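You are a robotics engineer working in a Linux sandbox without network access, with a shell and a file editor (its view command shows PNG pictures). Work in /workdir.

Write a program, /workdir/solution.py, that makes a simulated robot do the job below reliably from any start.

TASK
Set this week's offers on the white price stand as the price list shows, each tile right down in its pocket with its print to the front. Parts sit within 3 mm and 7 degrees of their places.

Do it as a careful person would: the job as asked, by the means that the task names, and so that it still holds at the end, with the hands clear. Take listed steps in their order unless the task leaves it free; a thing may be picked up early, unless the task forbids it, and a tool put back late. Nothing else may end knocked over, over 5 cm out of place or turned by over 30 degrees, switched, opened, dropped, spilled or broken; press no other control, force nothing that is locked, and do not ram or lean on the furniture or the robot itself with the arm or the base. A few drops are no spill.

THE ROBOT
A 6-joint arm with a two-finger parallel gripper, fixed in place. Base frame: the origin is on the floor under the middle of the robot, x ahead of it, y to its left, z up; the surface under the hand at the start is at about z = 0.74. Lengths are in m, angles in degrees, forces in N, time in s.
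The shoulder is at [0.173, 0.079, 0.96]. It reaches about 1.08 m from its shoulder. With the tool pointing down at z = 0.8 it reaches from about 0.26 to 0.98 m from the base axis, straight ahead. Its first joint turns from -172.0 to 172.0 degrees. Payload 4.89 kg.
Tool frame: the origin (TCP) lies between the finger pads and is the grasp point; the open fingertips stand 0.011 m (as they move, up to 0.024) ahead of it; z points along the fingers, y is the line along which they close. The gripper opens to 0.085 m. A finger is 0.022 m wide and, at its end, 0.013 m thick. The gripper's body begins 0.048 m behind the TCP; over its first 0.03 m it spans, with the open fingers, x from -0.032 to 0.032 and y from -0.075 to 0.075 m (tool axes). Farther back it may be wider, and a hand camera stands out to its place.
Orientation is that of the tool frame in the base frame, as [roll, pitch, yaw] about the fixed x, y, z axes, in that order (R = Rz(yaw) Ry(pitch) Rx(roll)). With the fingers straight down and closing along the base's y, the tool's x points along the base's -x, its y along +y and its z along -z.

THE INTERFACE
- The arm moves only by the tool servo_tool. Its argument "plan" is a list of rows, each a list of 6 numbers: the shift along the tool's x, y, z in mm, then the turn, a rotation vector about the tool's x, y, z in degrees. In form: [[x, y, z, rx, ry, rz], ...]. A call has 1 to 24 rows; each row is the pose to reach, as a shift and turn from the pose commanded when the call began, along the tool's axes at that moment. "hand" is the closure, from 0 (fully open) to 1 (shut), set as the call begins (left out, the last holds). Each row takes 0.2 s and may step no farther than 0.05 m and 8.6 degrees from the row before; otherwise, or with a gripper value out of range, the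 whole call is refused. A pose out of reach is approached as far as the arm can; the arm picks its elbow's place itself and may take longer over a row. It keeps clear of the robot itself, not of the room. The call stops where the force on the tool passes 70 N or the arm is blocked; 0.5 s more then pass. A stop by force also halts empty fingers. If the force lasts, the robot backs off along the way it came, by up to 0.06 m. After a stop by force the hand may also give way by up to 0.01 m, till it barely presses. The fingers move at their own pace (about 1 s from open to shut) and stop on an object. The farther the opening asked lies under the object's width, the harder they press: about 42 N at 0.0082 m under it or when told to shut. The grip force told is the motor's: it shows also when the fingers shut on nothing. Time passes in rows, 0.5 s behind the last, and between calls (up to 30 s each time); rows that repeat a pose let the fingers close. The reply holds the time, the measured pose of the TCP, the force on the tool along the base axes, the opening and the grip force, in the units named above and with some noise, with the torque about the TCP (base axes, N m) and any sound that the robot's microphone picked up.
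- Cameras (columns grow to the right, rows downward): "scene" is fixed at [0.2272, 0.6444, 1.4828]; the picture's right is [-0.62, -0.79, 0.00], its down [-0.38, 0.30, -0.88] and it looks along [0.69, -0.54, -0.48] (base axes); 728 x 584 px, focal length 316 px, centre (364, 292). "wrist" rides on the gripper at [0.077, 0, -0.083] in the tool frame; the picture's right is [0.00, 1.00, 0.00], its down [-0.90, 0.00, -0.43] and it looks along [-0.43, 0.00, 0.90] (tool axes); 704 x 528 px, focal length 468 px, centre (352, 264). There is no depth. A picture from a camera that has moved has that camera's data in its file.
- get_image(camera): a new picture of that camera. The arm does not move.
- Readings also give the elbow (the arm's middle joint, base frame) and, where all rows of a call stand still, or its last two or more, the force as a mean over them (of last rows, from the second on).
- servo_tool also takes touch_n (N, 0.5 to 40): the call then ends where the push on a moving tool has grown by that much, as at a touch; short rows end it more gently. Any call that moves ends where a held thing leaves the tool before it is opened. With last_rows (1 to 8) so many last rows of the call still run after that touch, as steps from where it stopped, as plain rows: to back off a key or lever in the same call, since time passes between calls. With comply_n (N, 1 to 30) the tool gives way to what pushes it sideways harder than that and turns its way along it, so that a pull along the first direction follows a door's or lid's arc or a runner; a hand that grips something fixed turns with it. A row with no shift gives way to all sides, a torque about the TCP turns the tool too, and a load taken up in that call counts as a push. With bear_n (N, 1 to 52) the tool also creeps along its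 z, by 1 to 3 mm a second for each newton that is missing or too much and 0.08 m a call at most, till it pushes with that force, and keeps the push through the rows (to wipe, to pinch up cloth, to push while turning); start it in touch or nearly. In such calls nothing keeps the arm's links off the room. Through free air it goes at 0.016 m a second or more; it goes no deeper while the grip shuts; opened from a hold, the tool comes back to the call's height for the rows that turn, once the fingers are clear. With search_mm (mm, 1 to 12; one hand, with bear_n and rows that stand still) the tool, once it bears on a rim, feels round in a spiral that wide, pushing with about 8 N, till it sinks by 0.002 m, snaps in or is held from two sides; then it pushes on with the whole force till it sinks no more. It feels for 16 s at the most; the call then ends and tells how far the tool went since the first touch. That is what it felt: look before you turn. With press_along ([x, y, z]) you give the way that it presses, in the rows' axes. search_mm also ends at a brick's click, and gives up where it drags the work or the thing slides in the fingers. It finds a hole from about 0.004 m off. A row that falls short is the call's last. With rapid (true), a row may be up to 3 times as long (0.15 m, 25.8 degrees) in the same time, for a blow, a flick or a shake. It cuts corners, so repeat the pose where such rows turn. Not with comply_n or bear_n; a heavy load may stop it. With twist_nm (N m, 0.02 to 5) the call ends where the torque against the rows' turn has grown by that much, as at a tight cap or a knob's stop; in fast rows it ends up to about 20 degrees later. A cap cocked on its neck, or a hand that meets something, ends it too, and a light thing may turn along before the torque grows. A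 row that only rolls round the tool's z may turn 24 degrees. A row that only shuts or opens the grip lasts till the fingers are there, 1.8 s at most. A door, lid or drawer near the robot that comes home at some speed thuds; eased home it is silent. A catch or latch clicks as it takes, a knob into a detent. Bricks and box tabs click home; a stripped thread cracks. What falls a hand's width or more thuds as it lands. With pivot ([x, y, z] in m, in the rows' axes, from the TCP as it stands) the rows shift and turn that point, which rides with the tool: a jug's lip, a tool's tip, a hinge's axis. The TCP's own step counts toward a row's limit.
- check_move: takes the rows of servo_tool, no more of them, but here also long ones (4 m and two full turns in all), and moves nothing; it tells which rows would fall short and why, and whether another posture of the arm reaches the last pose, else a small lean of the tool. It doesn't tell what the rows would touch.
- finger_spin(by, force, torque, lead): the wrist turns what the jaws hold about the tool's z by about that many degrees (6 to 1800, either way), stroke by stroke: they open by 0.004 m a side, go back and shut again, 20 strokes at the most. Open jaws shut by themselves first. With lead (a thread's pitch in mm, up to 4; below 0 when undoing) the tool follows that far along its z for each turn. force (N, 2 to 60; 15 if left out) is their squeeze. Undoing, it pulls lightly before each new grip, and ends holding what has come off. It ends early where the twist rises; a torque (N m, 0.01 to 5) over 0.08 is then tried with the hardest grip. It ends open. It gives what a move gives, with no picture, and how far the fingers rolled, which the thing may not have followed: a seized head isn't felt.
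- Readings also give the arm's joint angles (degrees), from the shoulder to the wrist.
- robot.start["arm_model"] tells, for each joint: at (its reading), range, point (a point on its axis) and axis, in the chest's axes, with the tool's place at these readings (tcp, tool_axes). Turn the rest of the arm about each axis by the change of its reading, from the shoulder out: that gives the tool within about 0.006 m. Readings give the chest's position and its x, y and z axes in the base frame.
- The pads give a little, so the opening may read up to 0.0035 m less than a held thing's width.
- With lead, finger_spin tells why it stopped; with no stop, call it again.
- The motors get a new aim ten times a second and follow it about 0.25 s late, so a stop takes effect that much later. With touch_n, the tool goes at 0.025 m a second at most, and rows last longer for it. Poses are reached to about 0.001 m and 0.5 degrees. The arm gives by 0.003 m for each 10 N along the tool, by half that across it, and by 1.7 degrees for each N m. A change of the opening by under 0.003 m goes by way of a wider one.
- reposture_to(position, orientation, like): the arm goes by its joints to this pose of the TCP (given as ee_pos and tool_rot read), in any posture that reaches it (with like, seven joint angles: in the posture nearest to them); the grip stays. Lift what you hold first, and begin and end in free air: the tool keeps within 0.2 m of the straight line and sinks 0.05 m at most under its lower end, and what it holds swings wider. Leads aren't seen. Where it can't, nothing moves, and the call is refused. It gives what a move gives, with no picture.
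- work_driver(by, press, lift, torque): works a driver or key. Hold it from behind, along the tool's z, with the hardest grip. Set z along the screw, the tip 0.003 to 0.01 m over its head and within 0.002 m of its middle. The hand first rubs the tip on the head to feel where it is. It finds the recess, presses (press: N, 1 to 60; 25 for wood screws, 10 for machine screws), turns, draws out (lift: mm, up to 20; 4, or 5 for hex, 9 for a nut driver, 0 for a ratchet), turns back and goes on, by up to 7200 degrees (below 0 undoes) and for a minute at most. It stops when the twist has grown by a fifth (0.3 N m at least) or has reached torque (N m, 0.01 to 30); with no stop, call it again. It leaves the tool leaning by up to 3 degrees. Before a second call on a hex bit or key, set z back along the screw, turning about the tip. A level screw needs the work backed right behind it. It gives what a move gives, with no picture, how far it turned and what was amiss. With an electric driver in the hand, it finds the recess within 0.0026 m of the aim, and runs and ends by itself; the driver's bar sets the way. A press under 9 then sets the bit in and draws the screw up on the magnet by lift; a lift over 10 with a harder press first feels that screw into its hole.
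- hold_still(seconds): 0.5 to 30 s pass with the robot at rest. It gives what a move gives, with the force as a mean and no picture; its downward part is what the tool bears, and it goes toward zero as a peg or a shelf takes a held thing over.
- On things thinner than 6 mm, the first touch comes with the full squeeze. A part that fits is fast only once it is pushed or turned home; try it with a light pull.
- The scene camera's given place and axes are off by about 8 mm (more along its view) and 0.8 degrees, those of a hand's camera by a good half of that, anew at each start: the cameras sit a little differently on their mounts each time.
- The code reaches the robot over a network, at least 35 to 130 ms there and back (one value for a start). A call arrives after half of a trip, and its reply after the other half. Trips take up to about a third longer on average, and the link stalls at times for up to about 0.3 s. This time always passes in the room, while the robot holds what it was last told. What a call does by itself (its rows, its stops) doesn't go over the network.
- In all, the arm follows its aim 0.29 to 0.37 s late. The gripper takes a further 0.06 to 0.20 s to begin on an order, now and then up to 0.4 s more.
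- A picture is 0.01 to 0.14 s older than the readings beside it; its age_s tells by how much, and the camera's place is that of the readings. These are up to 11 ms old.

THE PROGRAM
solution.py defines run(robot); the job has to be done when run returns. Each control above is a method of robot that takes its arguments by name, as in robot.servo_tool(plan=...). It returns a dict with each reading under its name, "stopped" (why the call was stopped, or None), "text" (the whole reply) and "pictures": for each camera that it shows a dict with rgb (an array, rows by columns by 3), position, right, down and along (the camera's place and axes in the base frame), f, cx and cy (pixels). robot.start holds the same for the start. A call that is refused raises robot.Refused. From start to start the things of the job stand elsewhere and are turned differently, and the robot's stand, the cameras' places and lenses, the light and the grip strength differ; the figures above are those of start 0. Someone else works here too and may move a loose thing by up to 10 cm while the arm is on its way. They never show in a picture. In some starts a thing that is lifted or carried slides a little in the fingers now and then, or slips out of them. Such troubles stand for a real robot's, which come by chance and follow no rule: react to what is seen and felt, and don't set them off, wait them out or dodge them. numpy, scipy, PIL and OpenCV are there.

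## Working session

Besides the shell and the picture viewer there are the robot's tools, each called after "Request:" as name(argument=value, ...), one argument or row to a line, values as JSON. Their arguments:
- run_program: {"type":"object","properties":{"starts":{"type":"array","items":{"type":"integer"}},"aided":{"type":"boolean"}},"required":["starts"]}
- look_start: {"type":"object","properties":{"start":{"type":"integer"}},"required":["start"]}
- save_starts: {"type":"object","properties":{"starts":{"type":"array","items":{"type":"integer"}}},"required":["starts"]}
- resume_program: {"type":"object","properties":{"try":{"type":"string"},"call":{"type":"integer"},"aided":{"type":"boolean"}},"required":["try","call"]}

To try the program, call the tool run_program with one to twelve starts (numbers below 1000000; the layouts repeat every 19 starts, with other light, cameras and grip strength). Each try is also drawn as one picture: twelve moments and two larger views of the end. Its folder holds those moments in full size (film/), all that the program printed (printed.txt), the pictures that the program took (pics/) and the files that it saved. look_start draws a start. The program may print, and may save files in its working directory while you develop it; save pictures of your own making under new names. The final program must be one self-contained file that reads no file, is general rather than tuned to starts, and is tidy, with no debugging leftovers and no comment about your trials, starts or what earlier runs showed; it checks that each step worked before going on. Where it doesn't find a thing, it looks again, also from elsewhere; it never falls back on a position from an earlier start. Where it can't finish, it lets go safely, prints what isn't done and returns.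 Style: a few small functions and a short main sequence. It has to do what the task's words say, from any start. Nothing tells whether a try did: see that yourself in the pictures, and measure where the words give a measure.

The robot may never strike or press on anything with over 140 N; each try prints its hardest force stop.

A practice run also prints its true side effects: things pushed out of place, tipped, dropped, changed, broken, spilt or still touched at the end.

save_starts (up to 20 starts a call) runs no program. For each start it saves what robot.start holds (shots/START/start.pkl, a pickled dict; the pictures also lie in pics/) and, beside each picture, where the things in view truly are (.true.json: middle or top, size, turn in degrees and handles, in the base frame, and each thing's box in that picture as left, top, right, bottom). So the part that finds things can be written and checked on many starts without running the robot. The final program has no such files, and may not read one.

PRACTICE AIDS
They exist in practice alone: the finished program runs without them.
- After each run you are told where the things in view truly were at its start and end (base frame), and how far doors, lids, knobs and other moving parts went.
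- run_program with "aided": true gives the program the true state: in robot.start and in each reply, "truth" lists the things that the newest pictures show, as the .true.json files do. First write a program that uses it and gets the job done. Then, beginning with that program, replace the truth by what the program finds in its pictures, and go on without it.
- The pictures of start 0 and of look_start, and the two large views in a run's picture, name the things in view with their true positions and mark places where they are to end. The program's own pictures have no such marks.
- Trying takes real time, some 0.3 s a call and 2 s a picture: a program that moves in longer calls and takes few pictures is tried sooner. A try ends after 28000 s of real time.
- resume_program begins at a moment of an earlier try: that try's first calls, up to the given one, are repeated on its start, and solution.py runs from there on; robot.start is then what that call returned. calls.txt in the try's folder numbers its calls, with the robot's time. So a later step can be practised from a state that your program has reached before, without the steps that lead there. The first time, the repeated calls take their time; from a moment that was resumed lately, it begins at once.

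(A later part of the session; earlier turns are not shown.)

```bash
cd /workdir; sed -n 720,1050p dev/main.py
```

```text
def pick(arm, tile, scene):
    seat = track(arm, tile.rack, tile.pocket)
    tile.leave()
    take(arm, tile, seat, top_grasp(tile.size), THICK, scene)


def feel_in(arm, seat, stance):
    """Lowers the held tile to the floor of a pocket."""
    def at(x, y, z):
        return seat @ frame((x, y, z)) @ stance @ inv(arm.hold)

    def height():
        return offset(seat, arm.pose @ arm.hold @ inv(stance))[2]

    arm.hover(at(0, -5, 0))
    for attempt, (x, y) in enumerate(SHIFTS):
        # Resting on the pocket's front lip levels the tile and shows how far it has slid in the fingers.
        arm.ease(at(0, -5, POCKET_DEPTH + (3 if attempt else 18)))
        if arm.move(at(0, -5, POCKET_DEPTH - 8), step=1.3, touch_n=12):
            raise Trouble('the pocket was not felt')
        arm.hold = inv(arm.pose) @ raised(arm.pose @ arm.hold, POCKET_DEPTH - height())
        arm.move(at(0, -5, POCKET_DEPTH + 8))
        arm.ease(at(x, y, POCKET_DEPTH + 2.5))
        arm.move(at(x, y, -3), step=1.3, touch_n=9)
        if height() < 2:
            return
        arm.move(at(x, y, POCKET_DEPTH + 8), step=7)
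    raise Trouble('it did not go into the pocket')


def place(arm, rack, pocket, stance):
    """Puts the held tile into a pocket, or lays it across, with the tile at stance in the pocket's frame."""
    seat = track(arm, rack, pocket)
    if abs(stance[2, 1]) > 0.5:
        set_down(arm, seat @ stance)
    else:
        feel_in(arm, seat, stance)
    release(arm)


# Finding a loose tile

def witness(shot, tile, scene):
    """A function that tells for points in space whether the picture shows the tile's colour there, or 0 if it can't."""
    colours = hsv((cv2.GaussianBlur(shot.rgb, (0, 0), 1)[::2, ::2] / scene.white) ** 2.2)
    own = hsv((tile.colour / scene.white) ** 2.2)[0]
    match = abs(wrap(colours[..., 0] - own)) < min(18, abs(wrap(own - WOOD_HUE)) / 3)
    match &= (colours[..., 1] > 0.35) & (colours[..., 2] > 0.01)
    rays = shot.unproject(2 * np.argwhere(np.ones_like(match))[:, ::-1])
    free, others = (first_hit(shot.eye, rays, solids).reshape(match.shape)
                    for solids in (scene.solids() + shot.blinds, scene.coloured()))
    free[[0, -1]] = free[:, [0, -1]] = 0
    verdict = np.where(match, 0, -0.7)
    patches = np.uint8(ndimage.binary_opening(match & np.isinf(others), np.ones((2, 2))))
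    for contour in cv2.findContours(patches, cv2.RETR_EXTERNAL, cv2.CHAIN_APPROX_SIMPLE)[0]:
        cv2.fillConvexPoly(verdict, cv2.convexHull(contour), 1)

    def vote(points):
        u, v = np.clip(np.rint(shot.project(points) / 2), 0, np.array(match.shape[::-1]) - 1).astype(int).T
        return (verdict[v, u] * (apply(inv(shot.tool @ shot.mount), points)[..., 2].T < free[v, u])).T
    return vote


def likeliest(tile, votes, spot):
    """The point round the spot at which the most pictures agree on the tile's colour, and how well they do."""
    grid = np.mgrid[-200:200:4, -200:200:4, 0:220:4].T + (spot[0], spot[1], TABLE_Z)
    score = ndimage.gaussian_filter(np.maximum(sum(vote(grid) for vote in votes) - 1, 0), tile.size[0] / 20)
    score *= np.exp(-(norm((grid - spot)[..., :2], axis=-1) / 200) ** 2)
    return grid.reshape(-1, 3)[score.argmax()], score.max()


def pose_by_colour(tile, shots, votes, spot):
    """A pose near the spot at which the tile covers much of its colour in the pictures."""
    half = np.array([tile.size[0], THICK, tile.size[1]]) / 2
    lattice = np.mgrid[-1:1:14j, -1:1:2j, -1:1:14j].reshape(3, -1) * (half[:, None] - 0.5)

    def cost(x):
        turns = Rotation.from_rotvec(x[3:].T, degrees=True).as_matrix()
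        points = (turns @ lattice).swapaxes(1, 2) + spot + x[:3].T[:, None]
        return -sum(vote(points).mean(1) * (abs((shot.eye - spot) @ turns) @ (1 / half)) for shot, vote in zip(shots, votes))
    bounds = [(-half.max() - 5, half.max() + 5)] * 3 + [(-120, 120)] * 3
    x = differential_evolution(cost, bounds, strategy='rand1bin', maxiter=150, popsize=12, mutation=(0.3, 0.7),
                               recombination=0.9, polish=False, vectorized=True, updating='deferred').x
    return frame(spot + x[:3], x[3:]) @ frame((0, 0, -half[2]))


def fit_loose(tile, shots, spot, scene):
    """The pose round the spot that fits the pictures best, and the share of the tile's edges that it fits."""
    votes, solids = [witness(shot, tile, scene) for shot in shots], scene.solids()
    guesses = [rack.seat(pocket) @ frame(shift, (-tilt, 0, 0)) for rack, pocket in scene.vacant(tile.size)
               for shift, tilt in (((0, 0, 0), 0), ((0, -2.5, 12), 39), ((0, -2.5, 14), 47))
               if norm((rack.seat(pocket)[:3, 3] - spot)[:2]) < 70]
    point, score = likeliest(tile, votes, spot)
    if score > 0.2:
        guesses += [pose_by_colour(tile, shots, votes, point) for _ in range(4)]
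    fits = [fit_tile(tile, shots, guess, solids, radius) for guess in guesses for radius in (4, 6, 8)]
    return max(fits, key=lambda f: f[1], default=(None, 0))


def look_round(arm, spot, scene):
    """Pictures of a spot from all sides where the hand has room."""
    views = np.array([arm.view((*spot[:2], np.clip(spot[2], 810, 900)), 350 + arm.headroom, bearing(spot) + heading, tilt)
                      for heading, tilt in ((28, 15), (98, 10), (163, -25), (163, 15), (228, 10), (298, 15))])
    return [arm.look(view) for view in views[clearance(views, hand_boxes(85), [scene.price_list]) > 30]]


def right_way_round(tile, pose, shots, solids):
    """The pose turned over to match the print or the way the tile was laid, and whether either does."""
    middle = frame((0, 0, tile.size[1] / 2))
    if abs(tilt := np.degrees(pose[2, 1])) < 5:
        pose = pose @ middle @ frame(turn=tilt * np.cross(pose[2, :3], (0, 1, 0))) @ inv(middle)
    flips = [pose @ middle @ frame(turn=turn) @ inv(middle) for turn in [(0, 0, 0), *np.eye(3) * 180]]
    scores = [max(0.7 * (tile.laid is not None and near(tile.laid, flip, 8, 10)),
                  *(likeness(tile, flip, shot, solids) for shot in shots)) for flip in flips]
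    return flips[np.argmax(scores)], max(scores) > 0.65


def locate(arm, tile, scene):
    """Looks for a loose tile, first where it was lost; gives its pose and whether the side of its print is known."""
    arm.grip(85)
    elsewhere = sorted(product((450, 700), (-550, -250, 50), [TABLE_Z]), key=lambda spot: norm(spot - tile.spot))
    for spot in [(*tile.spot[:2], 830), *elsewhere]:
        for _ in range(2):
            shots = look_round(arm, np.array(spot), scene)
            pose, quality = fit_loose(tile, shots, np.array(spot), scene)
            if quality < 0.3:
                break
            spot = apply(pose, (0, 0, tile.size[1] / 2))
            if quality > 0.7:
                tile.spot = spot
                return right_way_round(tile, pose, shots, scene.solids())
    raise Stuck('it was not found')


# Picking up a loose tile

def touching(turns, on_hand, points):
    """Poses of the tool, with these axes, at which points of the hand lie on other points."""
    poses = np.tile(frame(), (len(turns), 1, 1))
    poses[:, :3, :3], poses[:, :3, 3] = turns, points - np.einsum('nij,nj->ni', turns, on_hand)
    return poses


def pinches(tile, axis, count=30000):
    """Random grasps that close along one of the tile's axes, as tool poses in its frame, with the area pinched."""
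    low, high = np.array(tile_box(tile.size))
    tip, line = fingertip((high - low)[axis]), np.eye(3)[axis]
    y, z = line * np.random.choice((-1, 1), (count, 1)), np.cross(line, np.random.normal(size=(count, 3)))
    z /= norm(z, axis=1, keepdims=True)
    on_tile = np.where(line, (low + high) / 2, np.random.uniform(low, high, (count, 3)))
    on_pad = np.random.uniform((-10, 0, tip - 12), (10, 0, tip), (count, 3))
    grasps = touching(np.dstack([np.cross(y, z), y, z]), on_pad, on_tile)
    pad = (grasps @ np.mgrid[-10:11:2, :1, tip - 29:tip:2, 1:2].reshape(4, -1))[:, :3].swapaxes(1, 2)
    return grasps, 4 * ((pad > low) & (pad < high)).all(2).sum(1)


def comfort(poses, opening, solids):
    """How well the arm and the hand fit at each pose, from 0 (not at all) to 1."""
    ends, score = forearm(poses), np.maximum(1 - (lean(poses) / 65) ** 2, 0)
    score *= (abs(wrist_angle(poses)) < 150) & (norm(ends[:, :3, 3] - SHOULDER, axis=1) < REACH)
    for frames, boxes in (poses, hand_boxes(opening)), (ends, [((-65, -65, -65), (65, 195, 65))]):
        gaps = np.maximum(clearance(frames[score > 0], boxes, solids) - 0.3, 0)
        score[score > 0] *= gaps / (gaps + 1.5)
    return score


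def stops(tile, known, scene):
    """Where a loose tile can be put, with the number of grasps it needs from there: its pocket, or a free top step."""
    if known and tile.goal not in scene.stand.filled:
        yield 0, scene.stand, tile.goal, frame()
    for (rack, pocket), facing in product(scene.vacant(HEADER), (0, 180)):
        def stance(middle, turn):
            return frame(middle, (0, 0, facing)) @ frame(turn=turn) @ frame((0, 0, -tile.size[1] / 2))
        for roll in (-1, 0, 1, 2):
            yield 1 + (abs(roll) if known else roll % 2), rack, pocket, stance((0, 0, tile.size[1 - roll % 2] / 2), (0, 90 * roll, 0))
        for pitch in (-90, 90):
            yield 3.5, rack, pocket, stance((0, TREAD / 2 - POCKET_BACK, POCKET_DEPTH + THICK / 2), (pitch, 0, 0))


def better_stops(tile, pose, known, scene):
    """The stops that bring a tile nearer to its pocket, or else show another side of it."""
    here, others = [9], []
    for left, rack, pocket, stance in stops(tile, known, scene):
        if left and near(rack.seat(pocket) @ stance, pose, 10, 15):
            here.append(left)
        else:
            others.append((left, rack, pocket, stance))
    return [stop for stop in others if stop[0] < min(here) + (not known)]


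def plans(tile, pose, known, scene):
    """Ways to grasp a loose tile and put it at a better stop, the best first."""
    solids, found = scene.solids(), []
    for axis, width in enumerate((tile.size[0], THICK, tile.size[1])):
        if width > 75:
            continue
        grasps, area = pinches(tile, axis)
        lever = norm(grasps[:, :3, 3] - (0, 0, tile.size[1] / 2), axis=1)
        score = np.maximum(area - 24, 0) / (area + 200) * np.exp(-(lever / 70) ** 2) * comfort(pose @ grasps, width + PLAY, solids)
        score[score > 0] *= clearance(grasps[score > 0], hand_boxes(width + PLAY)[4:], [(frame(), [tile_box(tile.size)])]) > 1
        best = np.argsort(-score)[:3000]
        for stop in better_stops(tile, pose, known, scene):
            left, rack, pocket, stance = stop
            total = 0.25 ** left * score[best] * comfort(rack.seat(pocket) @ stance @ grasps[best], width + PLAY, solids)
            found += [(total[i], grasps[best[i]], width, stop) for i in np.argsort(-total)[:3] if total[i]]
    return [plan[1:] for plan in sorted(found, key=lambda plan: -plan[0])]


def drags(tile, pose, scene):
    """Points to press on a tile and ways to draw them, the best first: over its foot if it leans, else into the open."""
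    tilt = np.degrees(np.arcsin(abs(pose[2, 1]).clip(0, 1)))
    side = np.sign(pose[2, 1]) * THICK / 2 * (tilt > 10)
    corners = apply(pose, [(x * tile.size[0] / 2, side, z * tile.size[1]) for x, z in product((-1, 1), (0, 1))])
    middle, (high, top) = corners.mean(0), corners[np.argsort(corners[:, 2])[2:]]
    points = np.vstack([middle, 0.7 * corners + 0.3 * middle]) if tilt > 55 else np.linspace(high, top, 7)[1:-1]
    if 10 < tilt <= 55:
        slope = top + high - 2 * middle
        return points, [np.array([0, 0, norm(slope)]) - slope]
    ways = np.array([frame(turn=(0, 0, angle))[:3, 0] * length for angle in range(0, 360, 5) for length in range(30, 160, 30)])
    front = min(middle[0], *(apply(rack.pose, rack.shape()[0])[:, 0].min() - 30 for rack in scene.racks))
    ways = ways[middle[0] + ways[:, 0] >= front]  # nearer to the robot, the table may end
    gaps = np.array([clearance(along(way, pose), [tile_box(tile.size)], scene.solids()[1:]) for way in ways])
    score = np.minimum(gaps[:, -1], 40) + 10 * np.minimum(gaps[:, 1:].min(1), 2) - norm(ways, axis=1) / 20
    return points, ways[np.argsort(-score)[:25]]


def along(way, poses):
    return np.array([frame(shift) @ poses for shift in np.linspace((0, 0, 0), way, 6)])


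def presses(points, press, solids):
    """Roomy poses of the shut hand at which its tip presses on one of the points, the squarest first."""
    turns = Rotation.random(200000).as_matrix()
    turns = turns[turns[:, :, 2] @ press > 0.75]
    poses = touching(turns, np.sign(press @ turns) * (8, 9, fingertip(0)), points[np.arange(len(turns)) % len(points)])
    return poses[np.argsort(-(turns[:, :, 2] @ press) ** 8 * comfort(poses, 0, solids))[:2000]]


def nudge(arm, tile, pose, scene):
    """Drags a tile that the hand can't grasp where it is with the shut fingertips."""
    points, ways = drags(tile, pose, scene)
    press = np.cross(ways[0], np.cross(ways[0], (0, 0, 1)))
    press /= norm(press)
    starts = presses(points, press, scene.solids())
    for way in ways:
        scores = (starts[:, :3, 2] @ press) ** 8 * np.min([comfort(poses, 0, scene.solids()) for poses in along(way, starts)], 0)
        start = starts[scores.argmax()]
        if scores.any() and arm.reaches(start):
            arm.grip(0)
            arm.hover(frame(-15 * press) @ start)
            arm.ease(frame(-15 * press) @ start)
            arm.move(frame(5 * press) @ start, step=1.3, touch_n=2)
            arm.move(frame(way) @ arm.aim, step=2, bear_n=4, press_along=(press @ start[:3, :3]).tolist())
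            arm.aim = arm.pose
            return release(arm)
    raise Stuck('the hand has no room to pick it up')


def recover(arm, tile, scene):
    """Finds a loose tile and brings it to its pocket, or one step nearer to that."""
    arm.headroom = max(max(tile.size) - HEADER[1], 0)  # it may stand on end on a top step
    pose, known = locate(arm, tile, scene)
    arm.rise()
    for rack, pocket in scene.vacant(tile.size):
        if known and near(rack.seat(pocket), pose, 2, 4):
            return tile.enter(rack, pocket)
    for grasp, width, (left, rack, pocket, stance) in plans(tile, pose, known, scene):
        if arm.reaches(pose @ grasp) and arm.reaches(rack.seat(pocket) @ stance @ grasp):
            take(arm, tile, pose, grasp, width, scene)
            place(arm, rack, pocket, stance)
            tile.laid = rack.seat(pocket) @ stance if known else None
            if not left:
                tile.enter(rack, pocket)
            return
    nudge(arm, tile, pose, scene)


# The job

def set_tile(arm, tile, scene):
    """Brings a tile to its pocket from wherever it is."""
    for _ in range(10):
        if tile.pocket == tile.goal:
            return
        try:
            if tile.rack:
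                pick(arm, tile, scene)
                place(arm, scene.stand, tile.goal, frame())
                tile.enter(scene.stand, tile.goal)
            else:
                recover(arm, tile, scene)
        except Trouble as trouble:
            print(f'Trouble with {tile}: {trouble}.')
            let_go(arm)
            if isinstance(trouble, Stuck):
                return


def inspect(arm, tiles, stand):
    """Looks at the stand from the front; gives the tiles that don't show their print in their place."""
    arm.grip(85)
    shot = arm.look_at_front(stand)
    pose, _ = fit_rack(stand, [shot], stand.pose)
    for tile in tiles:
        seats = [pose @ frame(stand.foot(tile.goal), (tilt, 0, 0)) for tilt in (-2, 0, 2)]
        if tile.pocket == tile.goal and max(likeness(tile, seat, shot) for seat in seats) < 0.65:
            tile.leave()
    arm.rise()
    return [tile for tile in tiles if tile.pocket != tile.goal]


def run(robot):
    arm, scene = Arm(robot), Scene()
    try:
        arm.move(raised(arm.aim, 80))
        tiles = undone = read_list(arm, find_tiles(arm, scene), scene)
        for _ in range(2):
            for tile in undone:
                set_tile(arm, tile, scene)
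            undone = inspect(arm, tiles, scene.stand)
            if not undone:
                break
        for tile in undone:
            print(f'Not done: {tile} is not in its pocket.')
    except (Trouble, robot.Refused) as trouble:
        print(f'The offers are not set: {trouble}.')
        let_go(arm)
```

```bash
cd /workdir; cat dev/wrap.py dev/mk.sh dev/mks.sh dev/rs.py; ls runs; cat summ.py
```

```text
import pickle, time, traceback, random
OUT, LOG, SC, DROP = [], [], [], [0.0]
def say(*a):
    OUT.append(' '.join(str(np.round(x, 2)) if isinstance(x, (np.ndarray, float)) else str(x) for x in a))
_print = print
def print(*a):
    say('PRINT', *a, 'call', SPY[0].n); _print(*a)
SPY = []
class Spy:
    def __init__(self, robot): self.r, self.start, self.Refused, self.n = robot, robot.start, robot.Refused, 0; SPY.append(self)
    def __getattr__(self, k):
        def call(**kw):
            self.n += 1
            r = getattr(self.r, k)(**kw)
            if k == 'get_image': self.last = r
            elif k == 'check_move': r['text'] == 'every row is in reach' or say('  check', r['text'][:300])
            elif r.get('stopped') and 'as much as was asked' not in r['stopped']: say('  stop', self.n, r['stopped'][:90], np.array(r['force']))
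            return r
        return call
_look = Arm.look
def look(self, view):
    s = _look(self, view); r = self.robot.last; p = dict(r['pictures']['wrist']); sc = SC[0]
    LOG.append(dict(picture=p, tool=s.tool, mount=s.mount, opening=self.opening, truth={t['name']: t for t in r.get('truth', [])}, hold=self.hold if self.tile else None, call=self.robot.n,
                    racks=[(k.pose, set(k.filled)) for k in sc.racks], white=sc.white, price_list=sc.price_list))
    return s
Arm.look = look
_Scene = Scene
def Scene():
    SC.append(_Scene()); return SC[0]
def traced(name, show):
    f = globals()[name]
    def g(*a, **k):
        t0 = time.time(); r = f(*a, **k)
        t = show(a, r)
        if t is not None: say(' ', name, len(LOG) - 1, *t, f'({time.time() - t0:.0f}s)' if time.time() - t0 > 5 else '')
        return r
    globals()[name] = g
def nearest(p):
    T = {k: v for l in LOG[-6:] for k, v in l['truth'].items()}
    if not T: return ''
    n = min(T, key=lambda n: norm(np.array(T[n]['centre']) * 1000 - p)); return f"{n} {np.round(np.array(T[n]['centre']) * 1000 - p, 1)} tilt {T[n].get('tilt')}"
def _fl(a, r):
    LOG[-1]['loose'] = dict(n=len(a[1]), spot=a[2], pose=r[0], q=r[1], tile={k: getattr(a[0], k) for k in ('size', 'goal', 'face', 'colour')})
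    return (a[2], 'q', float(r[1])) + (() if r[0] is None else (offset(a[3].stand.pose, r[0]), nearest(apply(r[0], (0, 0, a[0].size[1] / 2)))))
traced('fit_rack', lambda a, r: (a[0].name[:5], offset(a[2], r[0])[[0, 1, 5]], float(r[1])) if a[1][0].tool[2, 3] < 1125 else None)
traced('fit_loose', _fl)
traced('likeliest', lambda a, r: (r[0], float(r[1])))
traced('locate', lambda a, r: (offset(a[2].stand.pose, r[0]), r[1]))
LK = []
def _lk(a, r):
    if len(a) == 3: LK.append(float(r))
    if len(LK) == 3: m = max(LK); LK.clear(); return a[0].size[0], m
traced('likeness', _lk)
traced('plans', lambda a, r: (len(r),) + ((r[0][1], 'lean', int(lean(a[1] @ r[0][0])), int(lean(r[0][2][1].seat(r[0][2][2]) @ r[0][2][3] @ r[0][0])), r[0][2][1].name, r[0][2][2][:2], offset(frame(), r[0][2][3]).round()) if r else ()))
traced('calibrate', lambda a, r: (r, offset(a[0].given_mount, a[0].mount)))
traced('board_solid', lambda a, r: (offset(frame(), r[0]), (lambda t: t and offset(r[0], frame(np.array(t['centre']) * 1000, (0, 0, t['yaw'])) @ frame((9, -86.5, -117.5), (-35.6, 0, 0))))(LOG[-1]['truth'].get('price list'))))
traced('search_rack', lambda a, r: (a[0].name, r[:3, 3]))
traced('drags', lambda a, r: (r[1][0],))
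traced('nudge', lambda a, r: ('done',))
traced('take', lambda a, r: (a[1], 'opening', a[0].opening))
_move = Arm.move
FEEL, FUSE = [], [-1]
def move(self, goal, step=35, **o):
    if self.tile:
        FUSE[0] -= 1
        if FUSE[0] == 0:
            w, f = self.way_to(goal), random.random(); _move(self, self.aim @ frame(w[:3] * f, w[3:] * f), step, **o)
            t, self.tile = self.tile, None; say('DROP', t, self.pose[:3, 3])
            _move(self, self.aim @ frame(w[:3] * .1 * (1 - f)), step, hand=1 - (self.width + 4.5) / 85); _move(self, raised(self.aim, 25)); self.grip(0); self.tile = t
            return _move(self, self.aim)
    r = _move(self, goal, step, **o)
    if not r and o.get('touch_n', 99) <= 5: say('    touch', o['touch_n'], 'short by', offset(self.pose, goal)[:3], 'at', offset(SC[0].stand.pose, self.pose), 'call', self.robot.n)
    if FEEL and o.get('touch_n', 0) > 8:
        say('   ', 'LIP' if o['touch_n'] > 10 else 'PUSH', self.tile.size[0], r, offset(FEEL[0], self.pose @ self.hold @ inv(FEEL[1])), 'call', self.robot.n)
    return r
Arm.move = move
_take = take
def take(*a):
    FUSE[0] = random.choice((2, 3, 3, 3, 5, 5)) if random.random() < DROP[0] * (1 if a[1].size == DIGIT else 2) * (not hasattr(a[1], 'had')) else -1
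    a[1].had = 1
    return _take(*a)
_feel = feel_in
def feel_in(arm, seat, stance):
    FEEL[:] = [seat, stance]
    try: return _feel(arm, seat, stance)
    finally: FEEL[:] = []
_run = run
def run(robot):
    np.set_printoptions(suppress=True, linewidth=200)
    random.seed(int(robot.start['pictures']['wrist']['rgb'].sum()))
    try: _run(Spy(robot))
    finally:
        open('out.txt', 'w').write('\n'.join(OUT))
        for r in LOG: r['picture']['rgb'] = cv2.imencode('.jpg', r['picture']['rgb'], [cv2.IMWRITE_JPEG_QUALITY, 98, cv2.IMWRITE_JPEG_SAMPLING_FACTOR, cv2.IMWRITE_JPEG_SAMPLING_FACTOR_444])[1]
        pickle.dump(LOG, open('log.pkl', 'wb'))
#!/bin/sh
# usage: mk.sh [drop rate]
cd /workdir/dev; cat main.py wrap.py > ../solution.py; echo "DROP[0] = ${1:-0}" >> ../solution.py
#!/bin/sh
# usage: mks.sh g-g----s-s-   (one letter per tile: - skip, n normal, g gap, p path, s over the stand)
cd /workdir/dev; cat main.py wrap.py stage.py > ../solution.py; echo "STAGE = list('$1'); WHOLE = '-' not in STAGE" >> ../solution.py
import sys,glob,re
for d in sorted(glob.glob(f'/workdir/runs/{sys.argv[1]}*')):
    print('==',d.split('/')[-1]);line=''
    for l in open(d+'/out.txt').read().split('\n'):
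        w=l.split()
        if not w: continue
        if w[0]=='DROP': print(line);line='D '+w[2][:5]+w[5]+w[6]
        elif w[0]=='PRINT':
            m=l.split(': ')[-1]
            if 'not in the fingers' in m: line+=' lost@'+w[-1]
            else: line+=' !!'+m
        elif w[0]=='fit_loose':
            m=re.search(r'q ([\d.]+) *(\[.*?\])?(.*?)(\[(.*?)\] tilt (\d+))? *(\(.*)?$',l);q=m.group(1)
            p=[round(float(x)) for x in m.group(2)[1:-1].split()][:3] if m.group(2) else ''
            line+=f' | #{w[1]} q{q} {p}'+(f' t{m.group(6)} e{max(abs(float(x)) for x in m.group(5).split()):.1f}' if m.group(5) else '')
        elif w[0]=='locate': line+='' if 'True' in l else ' ?'
        elif w[0]=='plans': line+=' NOPLAN' if w[2]=='0' else f" w{w[3][:-2]} {w[5]}>{w[6]} "+('top' if '0)' in l.split('[')[0] else 'goal')+('' if '[0. 0. 0. 0. 0. 0.]' in l else re.sub(r'[ .]+',' ',l[l.index('['):l.index(']')+1]))
        elif w[0]=='nudge': line+=' nudged'
        elif w[0]=='check': line+=' UNREACH'
        elif w[0]=='stop' and 'left the' not in l and 'no longer' not in l: line+=' STOP('+' '.join(w[1:8])+')'
        elif w[0] in('PUSH','LIP'):
            z=float(l.split('[')[1].split()[2])
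            line+=(f' lip{z-14:+.1f}' if abs(z-14)>1.2 else '') if w[0]=='LIP' else (' ok' if z<2 else f' F{z:.0f}')
        elif w[0]=='likeness' and float(w[3])<.85: line+=' like'+w[3]
    print(line)
003_start13
004_start0
005_start0
005_start1
005_start14
006_start0
007_start3
008_start0
008_start2
008_start4
009_start13
010_start0
011_start1
012_start1
012_start10
012_start3
012_start5
012_start6
012_start7
012_start8
012_start9
013_start11
013_start12
014_start12
014_start15
014_start16
014_start17
014_start18
014_start19
014_start20
014_start21
014_start22
014_start23
014_start24
014_start25
015_start16
015_start24
016_start18
016_start19
016_start24
016_start25
017_start26
017_start27
017_start28
017_start29
017_start30
017_start42
018_start29
019_start1
019_start20
020_start0
020_start11
020_start13
020_start2
020_start3
020_start4
020_start5
020_start7
021_start0
021_start3
022_start13
022_start2
022_start5
022_start8
023_start31
023_start32
024_start1
024_start20
024_start39
025_start0
025_start2
025_start7
025_start8
026_start7
027_start7
028_start13
028_start16
028_start17
028_start2
028_start4
028_start6
029_start10
029_start11
029_start15
029_start18
029_start2
029_start3
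029_start5
029_start9
import json,pickle
for s in range(19):
    t=json.load(open(f'shots/{s}/pics/000_scene.true.json'))['things']
    t2=json.load(open(f'shots/{s}/pics/000_wrist.true.json'))['things']
    d={x['name']:x for x in t+t2}
    st=pickle.load(open(f'shots/{s}/start.pkl','rb'))
    print('---',s,st['ee_pos'],st['tool_rot'],st['pictures']['scene']['position'],st['pictures']['scene']['f'],st['pictures']['wrist']['f'],st['pictures']['wrist']['rgb'].shape)
    for n in sorted(d):
        x=d[n]
        if 'number' in n and s>2: continue
        print('   ',n,x['centre'],x['size'],x['yaw'])
print({k:v for k,v in st.items() if k!='pictures'})
```

```bash
cd /workdir; ls -la runs/029_start15 | head -20; wc -l runs/029_start15/calls.txt; sed -n '1,3p' runs/029_start15/calls.txt | cut -c1-300; grep -n "stop\|check\|PRINT\|plans\|DROP" runs/029_start15/out.txt | cut -c1-220 | awk 'NR<60' ; tail -5 runs/029_start15/out.txt | cut -c1-220
```

```text
total 39204
drwxr-xr-x  4 agent agent     4096 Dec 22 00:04 .
drwxr-xr-x 91 agent agent     4096 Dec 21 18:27 ..
-rw-r--r--  1 agent agent   373097 Jan  1  1970 calls.txt
drwxr-xr-x  2 agent agent     4096 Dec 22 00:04 film
-rw-r--r--  1 agent agent  1103904 Jan  1  1970 film.png
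-rw-r--r--  1 agent agent 38548069 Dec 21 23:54 log.pkl
-rw-r--r--  1 agent agent    14331 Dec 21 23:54 out.txt
drwxr-xr-x  2 agent agent    20480 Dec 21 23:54 pics
-rw-r--r--  1 agent agent      587 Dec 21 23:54 printed.txt
-rw-r--r--  1 agent agent    54895 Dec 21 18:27 solution.py
14579 runs/029_start15/calls.txt
1 1.5 s servo_tool
2 3.4 s servo_tool
3 3.4 s get_image
15:DROP the digit for step 1, +34 mm from the middle [ 623.9 -387.1 1032.1]
19:  plans 19 16 34.0 lean 0 0 stand (3, 0) [   0.   39.   18.   -0. -127.  127.] (20s)
26:  plans 26 15 56.0 lean 4 4 stand (3, 0) [   0.   39.   18.   -0. -127.  127.] (19s)
33:  plans 33 15 34.0 lean 38 52 stand (3, 0) [ -0.   0.  56.   0. 180.   0.] 
41:  plans 40 12 8.0 lean 41 48 stand (3, 0) [ 28.   0.  17.   0. -90.   0.] (6s)
49:  plans 47 9 8.0 lean 51 38 stand (0, 33.5) [0. 0. 0. 0. 0. 0.] 
54:PRINT result: DONE
67:DROP the digit for step 2, +90 mm from the middle [ 594.8 -429.9 1025.6]
86:PRINT Trouble with the digit for step 2, +90 mm from the middle: it was not found. call 441
87:PRINT result: FAILED
100:DROP the header for step 4, +0 mm from the middle [ 708.8 -208.7 1073.9]
104:  plans 118 39 8.0 lean 0 0 stand (3, 0) [0. 0. 0. 0. 0. 0.] (21s)
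111:PRINT result: DONE
117:DROP the nameplate for step 2, -86 mm from the middle [ 609.1  -37.3 1037.8]
123:  plans 134 18 8.0 lean 45 44 name holder (2, 0) [-28.   0.  48. 127.  -0. 127.] (8s)
124:PRINT Trouble with the nameplate for step 2, -86 mm from the middle: it is not in the fingers. call 8826
128:  plans 140 18 8.0 lean 44 45 name holder (2, 0) [-28.   0.  48. 127.  -0. 127.] 
129:PRINT Trouble with the nameplate for step 2, -86 mm from the middle: it is not in the fingers. call 11377
133:  plans 146 18 8.0 lean 45 44 name holder (2, 0) [-28.   0.  48. 127.  -0. 127.] 
134:  check would fall short: row 7 (row 7: the arm would meet the robot's body; short by 0.06 m and 0.0 degrees; another posture of the arm reaches the last pose)
135:  check would fall short: row 7 (row 7: the arm would meet the robot's body; short by 0.06 m and 0.0 degrees; another posture of the arm reaches the last pose)
136:PRINT Trouble with the nameplate for step 2, -86 mm from the middle: it is not in the fingers. call 14138
140:  plans 152 18 8.0 lean 43 46 name holder (2, 0) [-28.   0.  48. 127.  -0. 127.] 
141:PRINT Trouble with the nameplate for step 2, -86 mm from the middle: it is not in the fingers. call 14269
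145:  plans 158 18 8.0 lean 0 0 name holder (2, 0) [ -0.   0.  56.   0. 180.   0.] 
153:  plans 165 12 8.0 lean 45 44 name holder (2, 0) [-28.   0.  48. 127.  -0. 127.] 
161:  plans 172 9 8.0 lean 51 38 stand (1, -86.5) [0. 0. 0. 0. 0. 0.] 
166:PRINT result: DONE
169:DROP the nameplate for step 3, -86 mm from the middle [ 664.  -108.2 1040.2]
173:  plans 180 21 8.0 lean 2 2 stand (2, -86.5) [0. 0. 0. 0. 0. 0.] 
178:PRINT result: DONE
190:PRINT inspect: 1 undone
207:PRINT Trouble with the digit for step 2, +90 mm from the middle: it was not found. call 14571
219:PRINT inspect: 1 undone
220:PRINT Not done: the digit for step 2, +90 mm from the middle is not in its pocket. call 14579
  likeness 231 96.0 0.89 
  likeness 231 96.0 0.97 
  likeness 231 96.0 0.98 
PRINT inspect: 1 undone
PRINT Not done: the digit for step 2, +90 mm from the middle is not in its pocket. call 14579
```

```bash
cd /workdir; sed -n '117,168p' runs/029_start15/out.txt | cut -c1-240; awk 'NR>=540 && NR<=640' runs/029_start15/calls.txt | awk '{printf "%s:%s:%s ", $1,$2,substr($4,1,5)}'; echo; awk 'NR>=8800 && NR<=8850' runs/029_start15/calls.txt | awk '{printf "%s:%s:%s ", $1,$2,substr($4,1,5)}'
```

```text
DROP the nameplate for step 2, -86 mm from the middle [ 609.1  -37.3 1037.8]
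  likeliest 128 [525.1 -37.3 792. ] 0.25 
  fit_loose 128 [609.1 -37.3 830. ] q 0.66 [-185.16 -109.73    8.12   85.59  -55.4    82.15] mint water nameplate [18.5  3.  19.8] tilt 180 (22s)
  likeliest 134 [513.5  -42.99 784.  ] 0.49 
  fit_loose 134 [505.5  -42.99 748.21] q 0.94 [-178.73 -117.91    0.07   -0.04   -0.13  111.13] mint water nameplate [ 0.5 -0.1 -0.3] tilt 180 (24s)
  locate 134 [-178.77 -117.96   56.07 -148.44  101.77    0.05] True (107s)
  plans 134 18 8.0 lean 45 44 name holder (2, 0) [-28.   0.  48. 127.  -0. 127.] (8s)
PRINT Trouble with the nameplate for step 2, -86 mm from the middle: it is not in the fingers. call 8826
  likeliest 140 [512.3 -43.8 784. ] 0.43 
  fit_loose 140 [484.3 -63.8 830. ] q 0.93 [-178.66 -117.79   -0.17    0.     -0.04  111.1 ] mint water nameplate [ 0.3  0.  -0. ] tilt 180 (17s)
  locate 140 [-178.67 -117.81   55.83 -148.42  101.82    0.02] True (38s)
  plans 140 18 8.0 lean 44 45 name holder (2, 0) [-28.   0.  48. 127.  -0. 127.] 
PRINT Trouble with the nameplate for step 2, -86 mm from the middle: it is not in the fingers. call 11377
  likeliest 146 [510.5 -43.9 784. ] 0.43 
  fit_loose 146 [482.5 -63.9 830. ] q 0.93 [-178.57 -117.71   -0.24    0.05   -0.01  111.13] mint water nameplate [0.3 0.1 0. ] tilt 180 (17s)
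  locate 146 [-178.55 -117.75   55.76 -148.44  101.77    0.06] True (42s)
  plans 146 18 8.0 lean 45 44 name holder (2, 0) [-28.   0.  48. 127.  -0. 127.] 
  check would fall short: row 7 (row 7: the arm would meet the robot's body; short by 0.06 m and 0.0 degrees; another posture of the arm reaches the last pose)
  check would fall short: row 7 (row 7: the arm would meet the robot's body; short by 0.06 m and 0.0 degrees; another posture of the arm reaches the last pose)
PRINT Trouble with the nameplate for step 2, -86 mm from the middle: it is not in the fingers. call 14138
  likeliest 152 [513.3 -42.1 784. ] 0.42 
  fit_loose 152 [481.3 -62.1 830. ] q 0.91 [-178.57 -117.9    -0.3    -0.09   -0.03  111.17] mint water nameplate [0.4 0.1 0.1] tilt 180 (17s)
  locate 152 [-178.62 -117.87   55.7   148.47 -101.72    0.06] True (40s)
  plans 152 18 8.0 lean 43 46 name holder (2, 0) [-28.   0.  48. 127.  -0. 127.] 
PRINT Trouble with the nameplate for step 2, -86 mm from the middle: it is not in the fingers. call 14269
  likeliest 158 [510.4 -45.3 784. ] 0.43 
  fit_loose 158 [490.4 -53.3 830. ] q 0.94 [-177.73 -122.23   -0.18   -0.12   -0.17  111.07]  (19s)
  locate 158 [-177.81 -122.26   55.82 -148.41  101.86    0.  ] True (41s)
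  plans 158 18 8.0 lean 0 0 name holder (2, 0) [ -0.   0.  56.   0. 180.   0.] 
  take 158 the nameplate for step 2, -86 mm from the middle opening 7.9 (28s)
  fit_rack 159 name  [-0.44  0.58 -0.15] 0.87 
    LIP 96.0 False [-0.59 -4.66 13.71 -0.    0.03  0.  ] call 14307
    PUSH 96.0 True [ 1.42 -0.28 -0.2   0.1   0.03  0.  ] call 14311
  likeliest 165 [717.2  97.4 872. ] 0.62 
  fit_loose 165 [717.2 105.4 830. ] q 0.91 [-315.43   76.11   95.55    0.62    0.07   19.7 ] mint water nameplate [ 0.3 -0.2  0.3] tilt 180 (16s)
  locate 165 [-315.36   75.82  151.55  -30.79  177.31    0.01] True (42s)
  plans 165 12 8.0 lean 45 44 name holder (2, 0) [-28.   0.  48. 127.  -0. 127.] 
  take 165 the nameplate for step 2, -86 mm from the middle opening 8.2 (28s)
  fit_rack 166 name  [-0.27 -0.04 -0.02] 0.92 
    LIP 96.0 False [-0.18 -5.19 13.85  0.21  0.15  0.14] call 14350
    PUSH 96.0 True [ 0.48 -0.52 -0.08 -0.21 -0.15  0.11] call 14354
  likeliest 172 [718.4  94.3 908. ] 0.7 
  fit_loose 172 [714.4 114.3 830. ] q 0.84 [-343.83   65.35  143.73 -116.46  -19.99 -116.37] mint water nameplate [0.3 0.6 0.1] tilt 90 (18s)
  locate 172 [-343.83   65.35  143.73 -116.52  -20.31 -116.54] True (42s)
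  plans 172 9 8.0 lean 51 38 stand (1, -86.5) [0. 0. 0. 0. 0. 0.] 
  take 172 the nameplate for step 2, -86 mm from the middle opening 8.0 (22s)
  fit_rack 173 stand [ 0.17 -0.1  -0.08] 0.81 
    LIP 96.0 False [-0.19 -5.23 13.54 -0.31 -0.04  0.01] call 14394
    PUSH 96.0 False [-0.38  0.36 -0.1  -0.31 -0.04  0.01] call 14398
PRINT result: DONE
  fit_rack 174 name  [0.61 0.35 0.12] 0.88 
  take 174 the nameplate for step 3, -86 mm from the middle opening 8.1 (17s)
540:1303.6:servo 541:1305.9:servo 542:1307.0:servo 543:1308.2:servo 544:1309.7:servo 545:1313.8:servo 546:1315.4:servo 547:1317.7:servo 548:1319.8:servo 549:1322.8:servo 550:1322.9:get_i 551:1324.5:servo 552:1330.0:servo 553:1335.5:servo 554:1337.1:servo 555:1338.6:servo 556:1341.5:servo 557:1343.0:servo 558:1344.4:servo 559:1346.3:servo 560:1349.0:servo 561:1349.0:get_i 562:1354.6:servo 563:1358.7:servo 564:1360.2:servo 565:1364.9:servo 566:1366.0:servo 567:1367.2:servo 568:1368.7:servo 569:1372.6:servo 570:1374.2:servo 571:1376.5:servo 572:1379.2:servo 573:1381.7:servo 574:1381.7:get_i 575:1383.1:servo 576:1388.5:servo 577:1394.0:servo 578:1397.3:servo 579:1398.8:servo 580:1401.8:servo 581:1403.3:servo 582:1404.8:servo 583:1406.8:servo 584:1408.7:servo 585:1410.0:servo 586:1411.1:servo 587:1412.3:servo 588:1414.4:servo 589:1417.5:servo 590:1417.5:get_i 591:1420.2:servo 592:1420.3:get_i 593:1423.2:servo 594:1423.3:get_i 595:1425.3:servo 596:1425.4:get_i 597:1428.1:servo 598:1428.2:get_i 599:1430.9:servo 600:1431.0:get_i 601:1458.0:servo 602:1461.1:servo 603:1461.1:get_i 604:1463.8:servo 605:1463.9:get_i 606:1466.8:servo 607:1466.9:get_i 608:1469.0:servo 609:1469.0:get_i 610:1471.7:servo 611:1471.8:get_i 612:1474.5:servo 613:1474.6:get_i 614:1499.7:servo 615:1501.0:servo 616:1507.0:check 617:1507.1:check 618:1509.2:servo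 619:1512.4:servo 620:1514.5:servo 621:1520.0:servo 622:1523.0:servo 623:1523.9:servo 624:1525.0:servo 625:1526.1:servo 626:1527.2:servo 627:1528.2:servo 628:1529.3:servo 629:1530.4:servo 630:1531.4:servo 631:1532.5:servo 632:1533.6:servo 633:1534.7:servo 634:1535.8:servo 635:1536.9:servo 636:1537.9:servo 637:1539.0:servo 638:1540.1:servo 639:1541.1:servo 640:1542.2:servo 
8800:10067.5:servo 8801:10068.3:servo 8802:10069.2:servo 8803:10070.1:servo 8804:10071.1:servo 8805:10072.0:servo 8806:10073.1:servo 8807:10074.0:servo 8808:10075.0:servo 8809:10076.1:servo 8810:10077.0:servo 8811:10077.8:servo 8812:10078.7:servo 8813:10079.8:servo 8814:10080.8:servo 8815:10081.9:servo 8816:10082.8:servo 8817:10083.8:servo 8818:10084.7:servo 8819:10085.8:servo 8820:10086.8:servo 8821:10087.7:servo 8822:10088.6:servo 8823:10090.2:servo 8824:10091.3:servo 8825:10092.8:servo 8826:10093.6:servo 8827:10094.5:servo 8828:10096.6:servo 8829:10098.6:servo 8830:10100.9:servo 8831:10106.4:servo 8832:10106.5:get_i 8833:10109.1:servo 8834:10109.2:get_i 8835:10112.1:servo 8836:10112.2:get_i 8837:10114.2:servo 8838:10114.3:get_i 8839:10117.0:servo 8840:10117.1:get_i 8841:10119.8:servo 8842:10119.8:get_i 8843:10138.5:servo 8844:10139.8:servo 8845:10143.8:check 8846:10143.8:check 8847:10145.9:servo 8848:10151.4:servo 8849:10154.5:servo 8850:10156.5:servo 
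```

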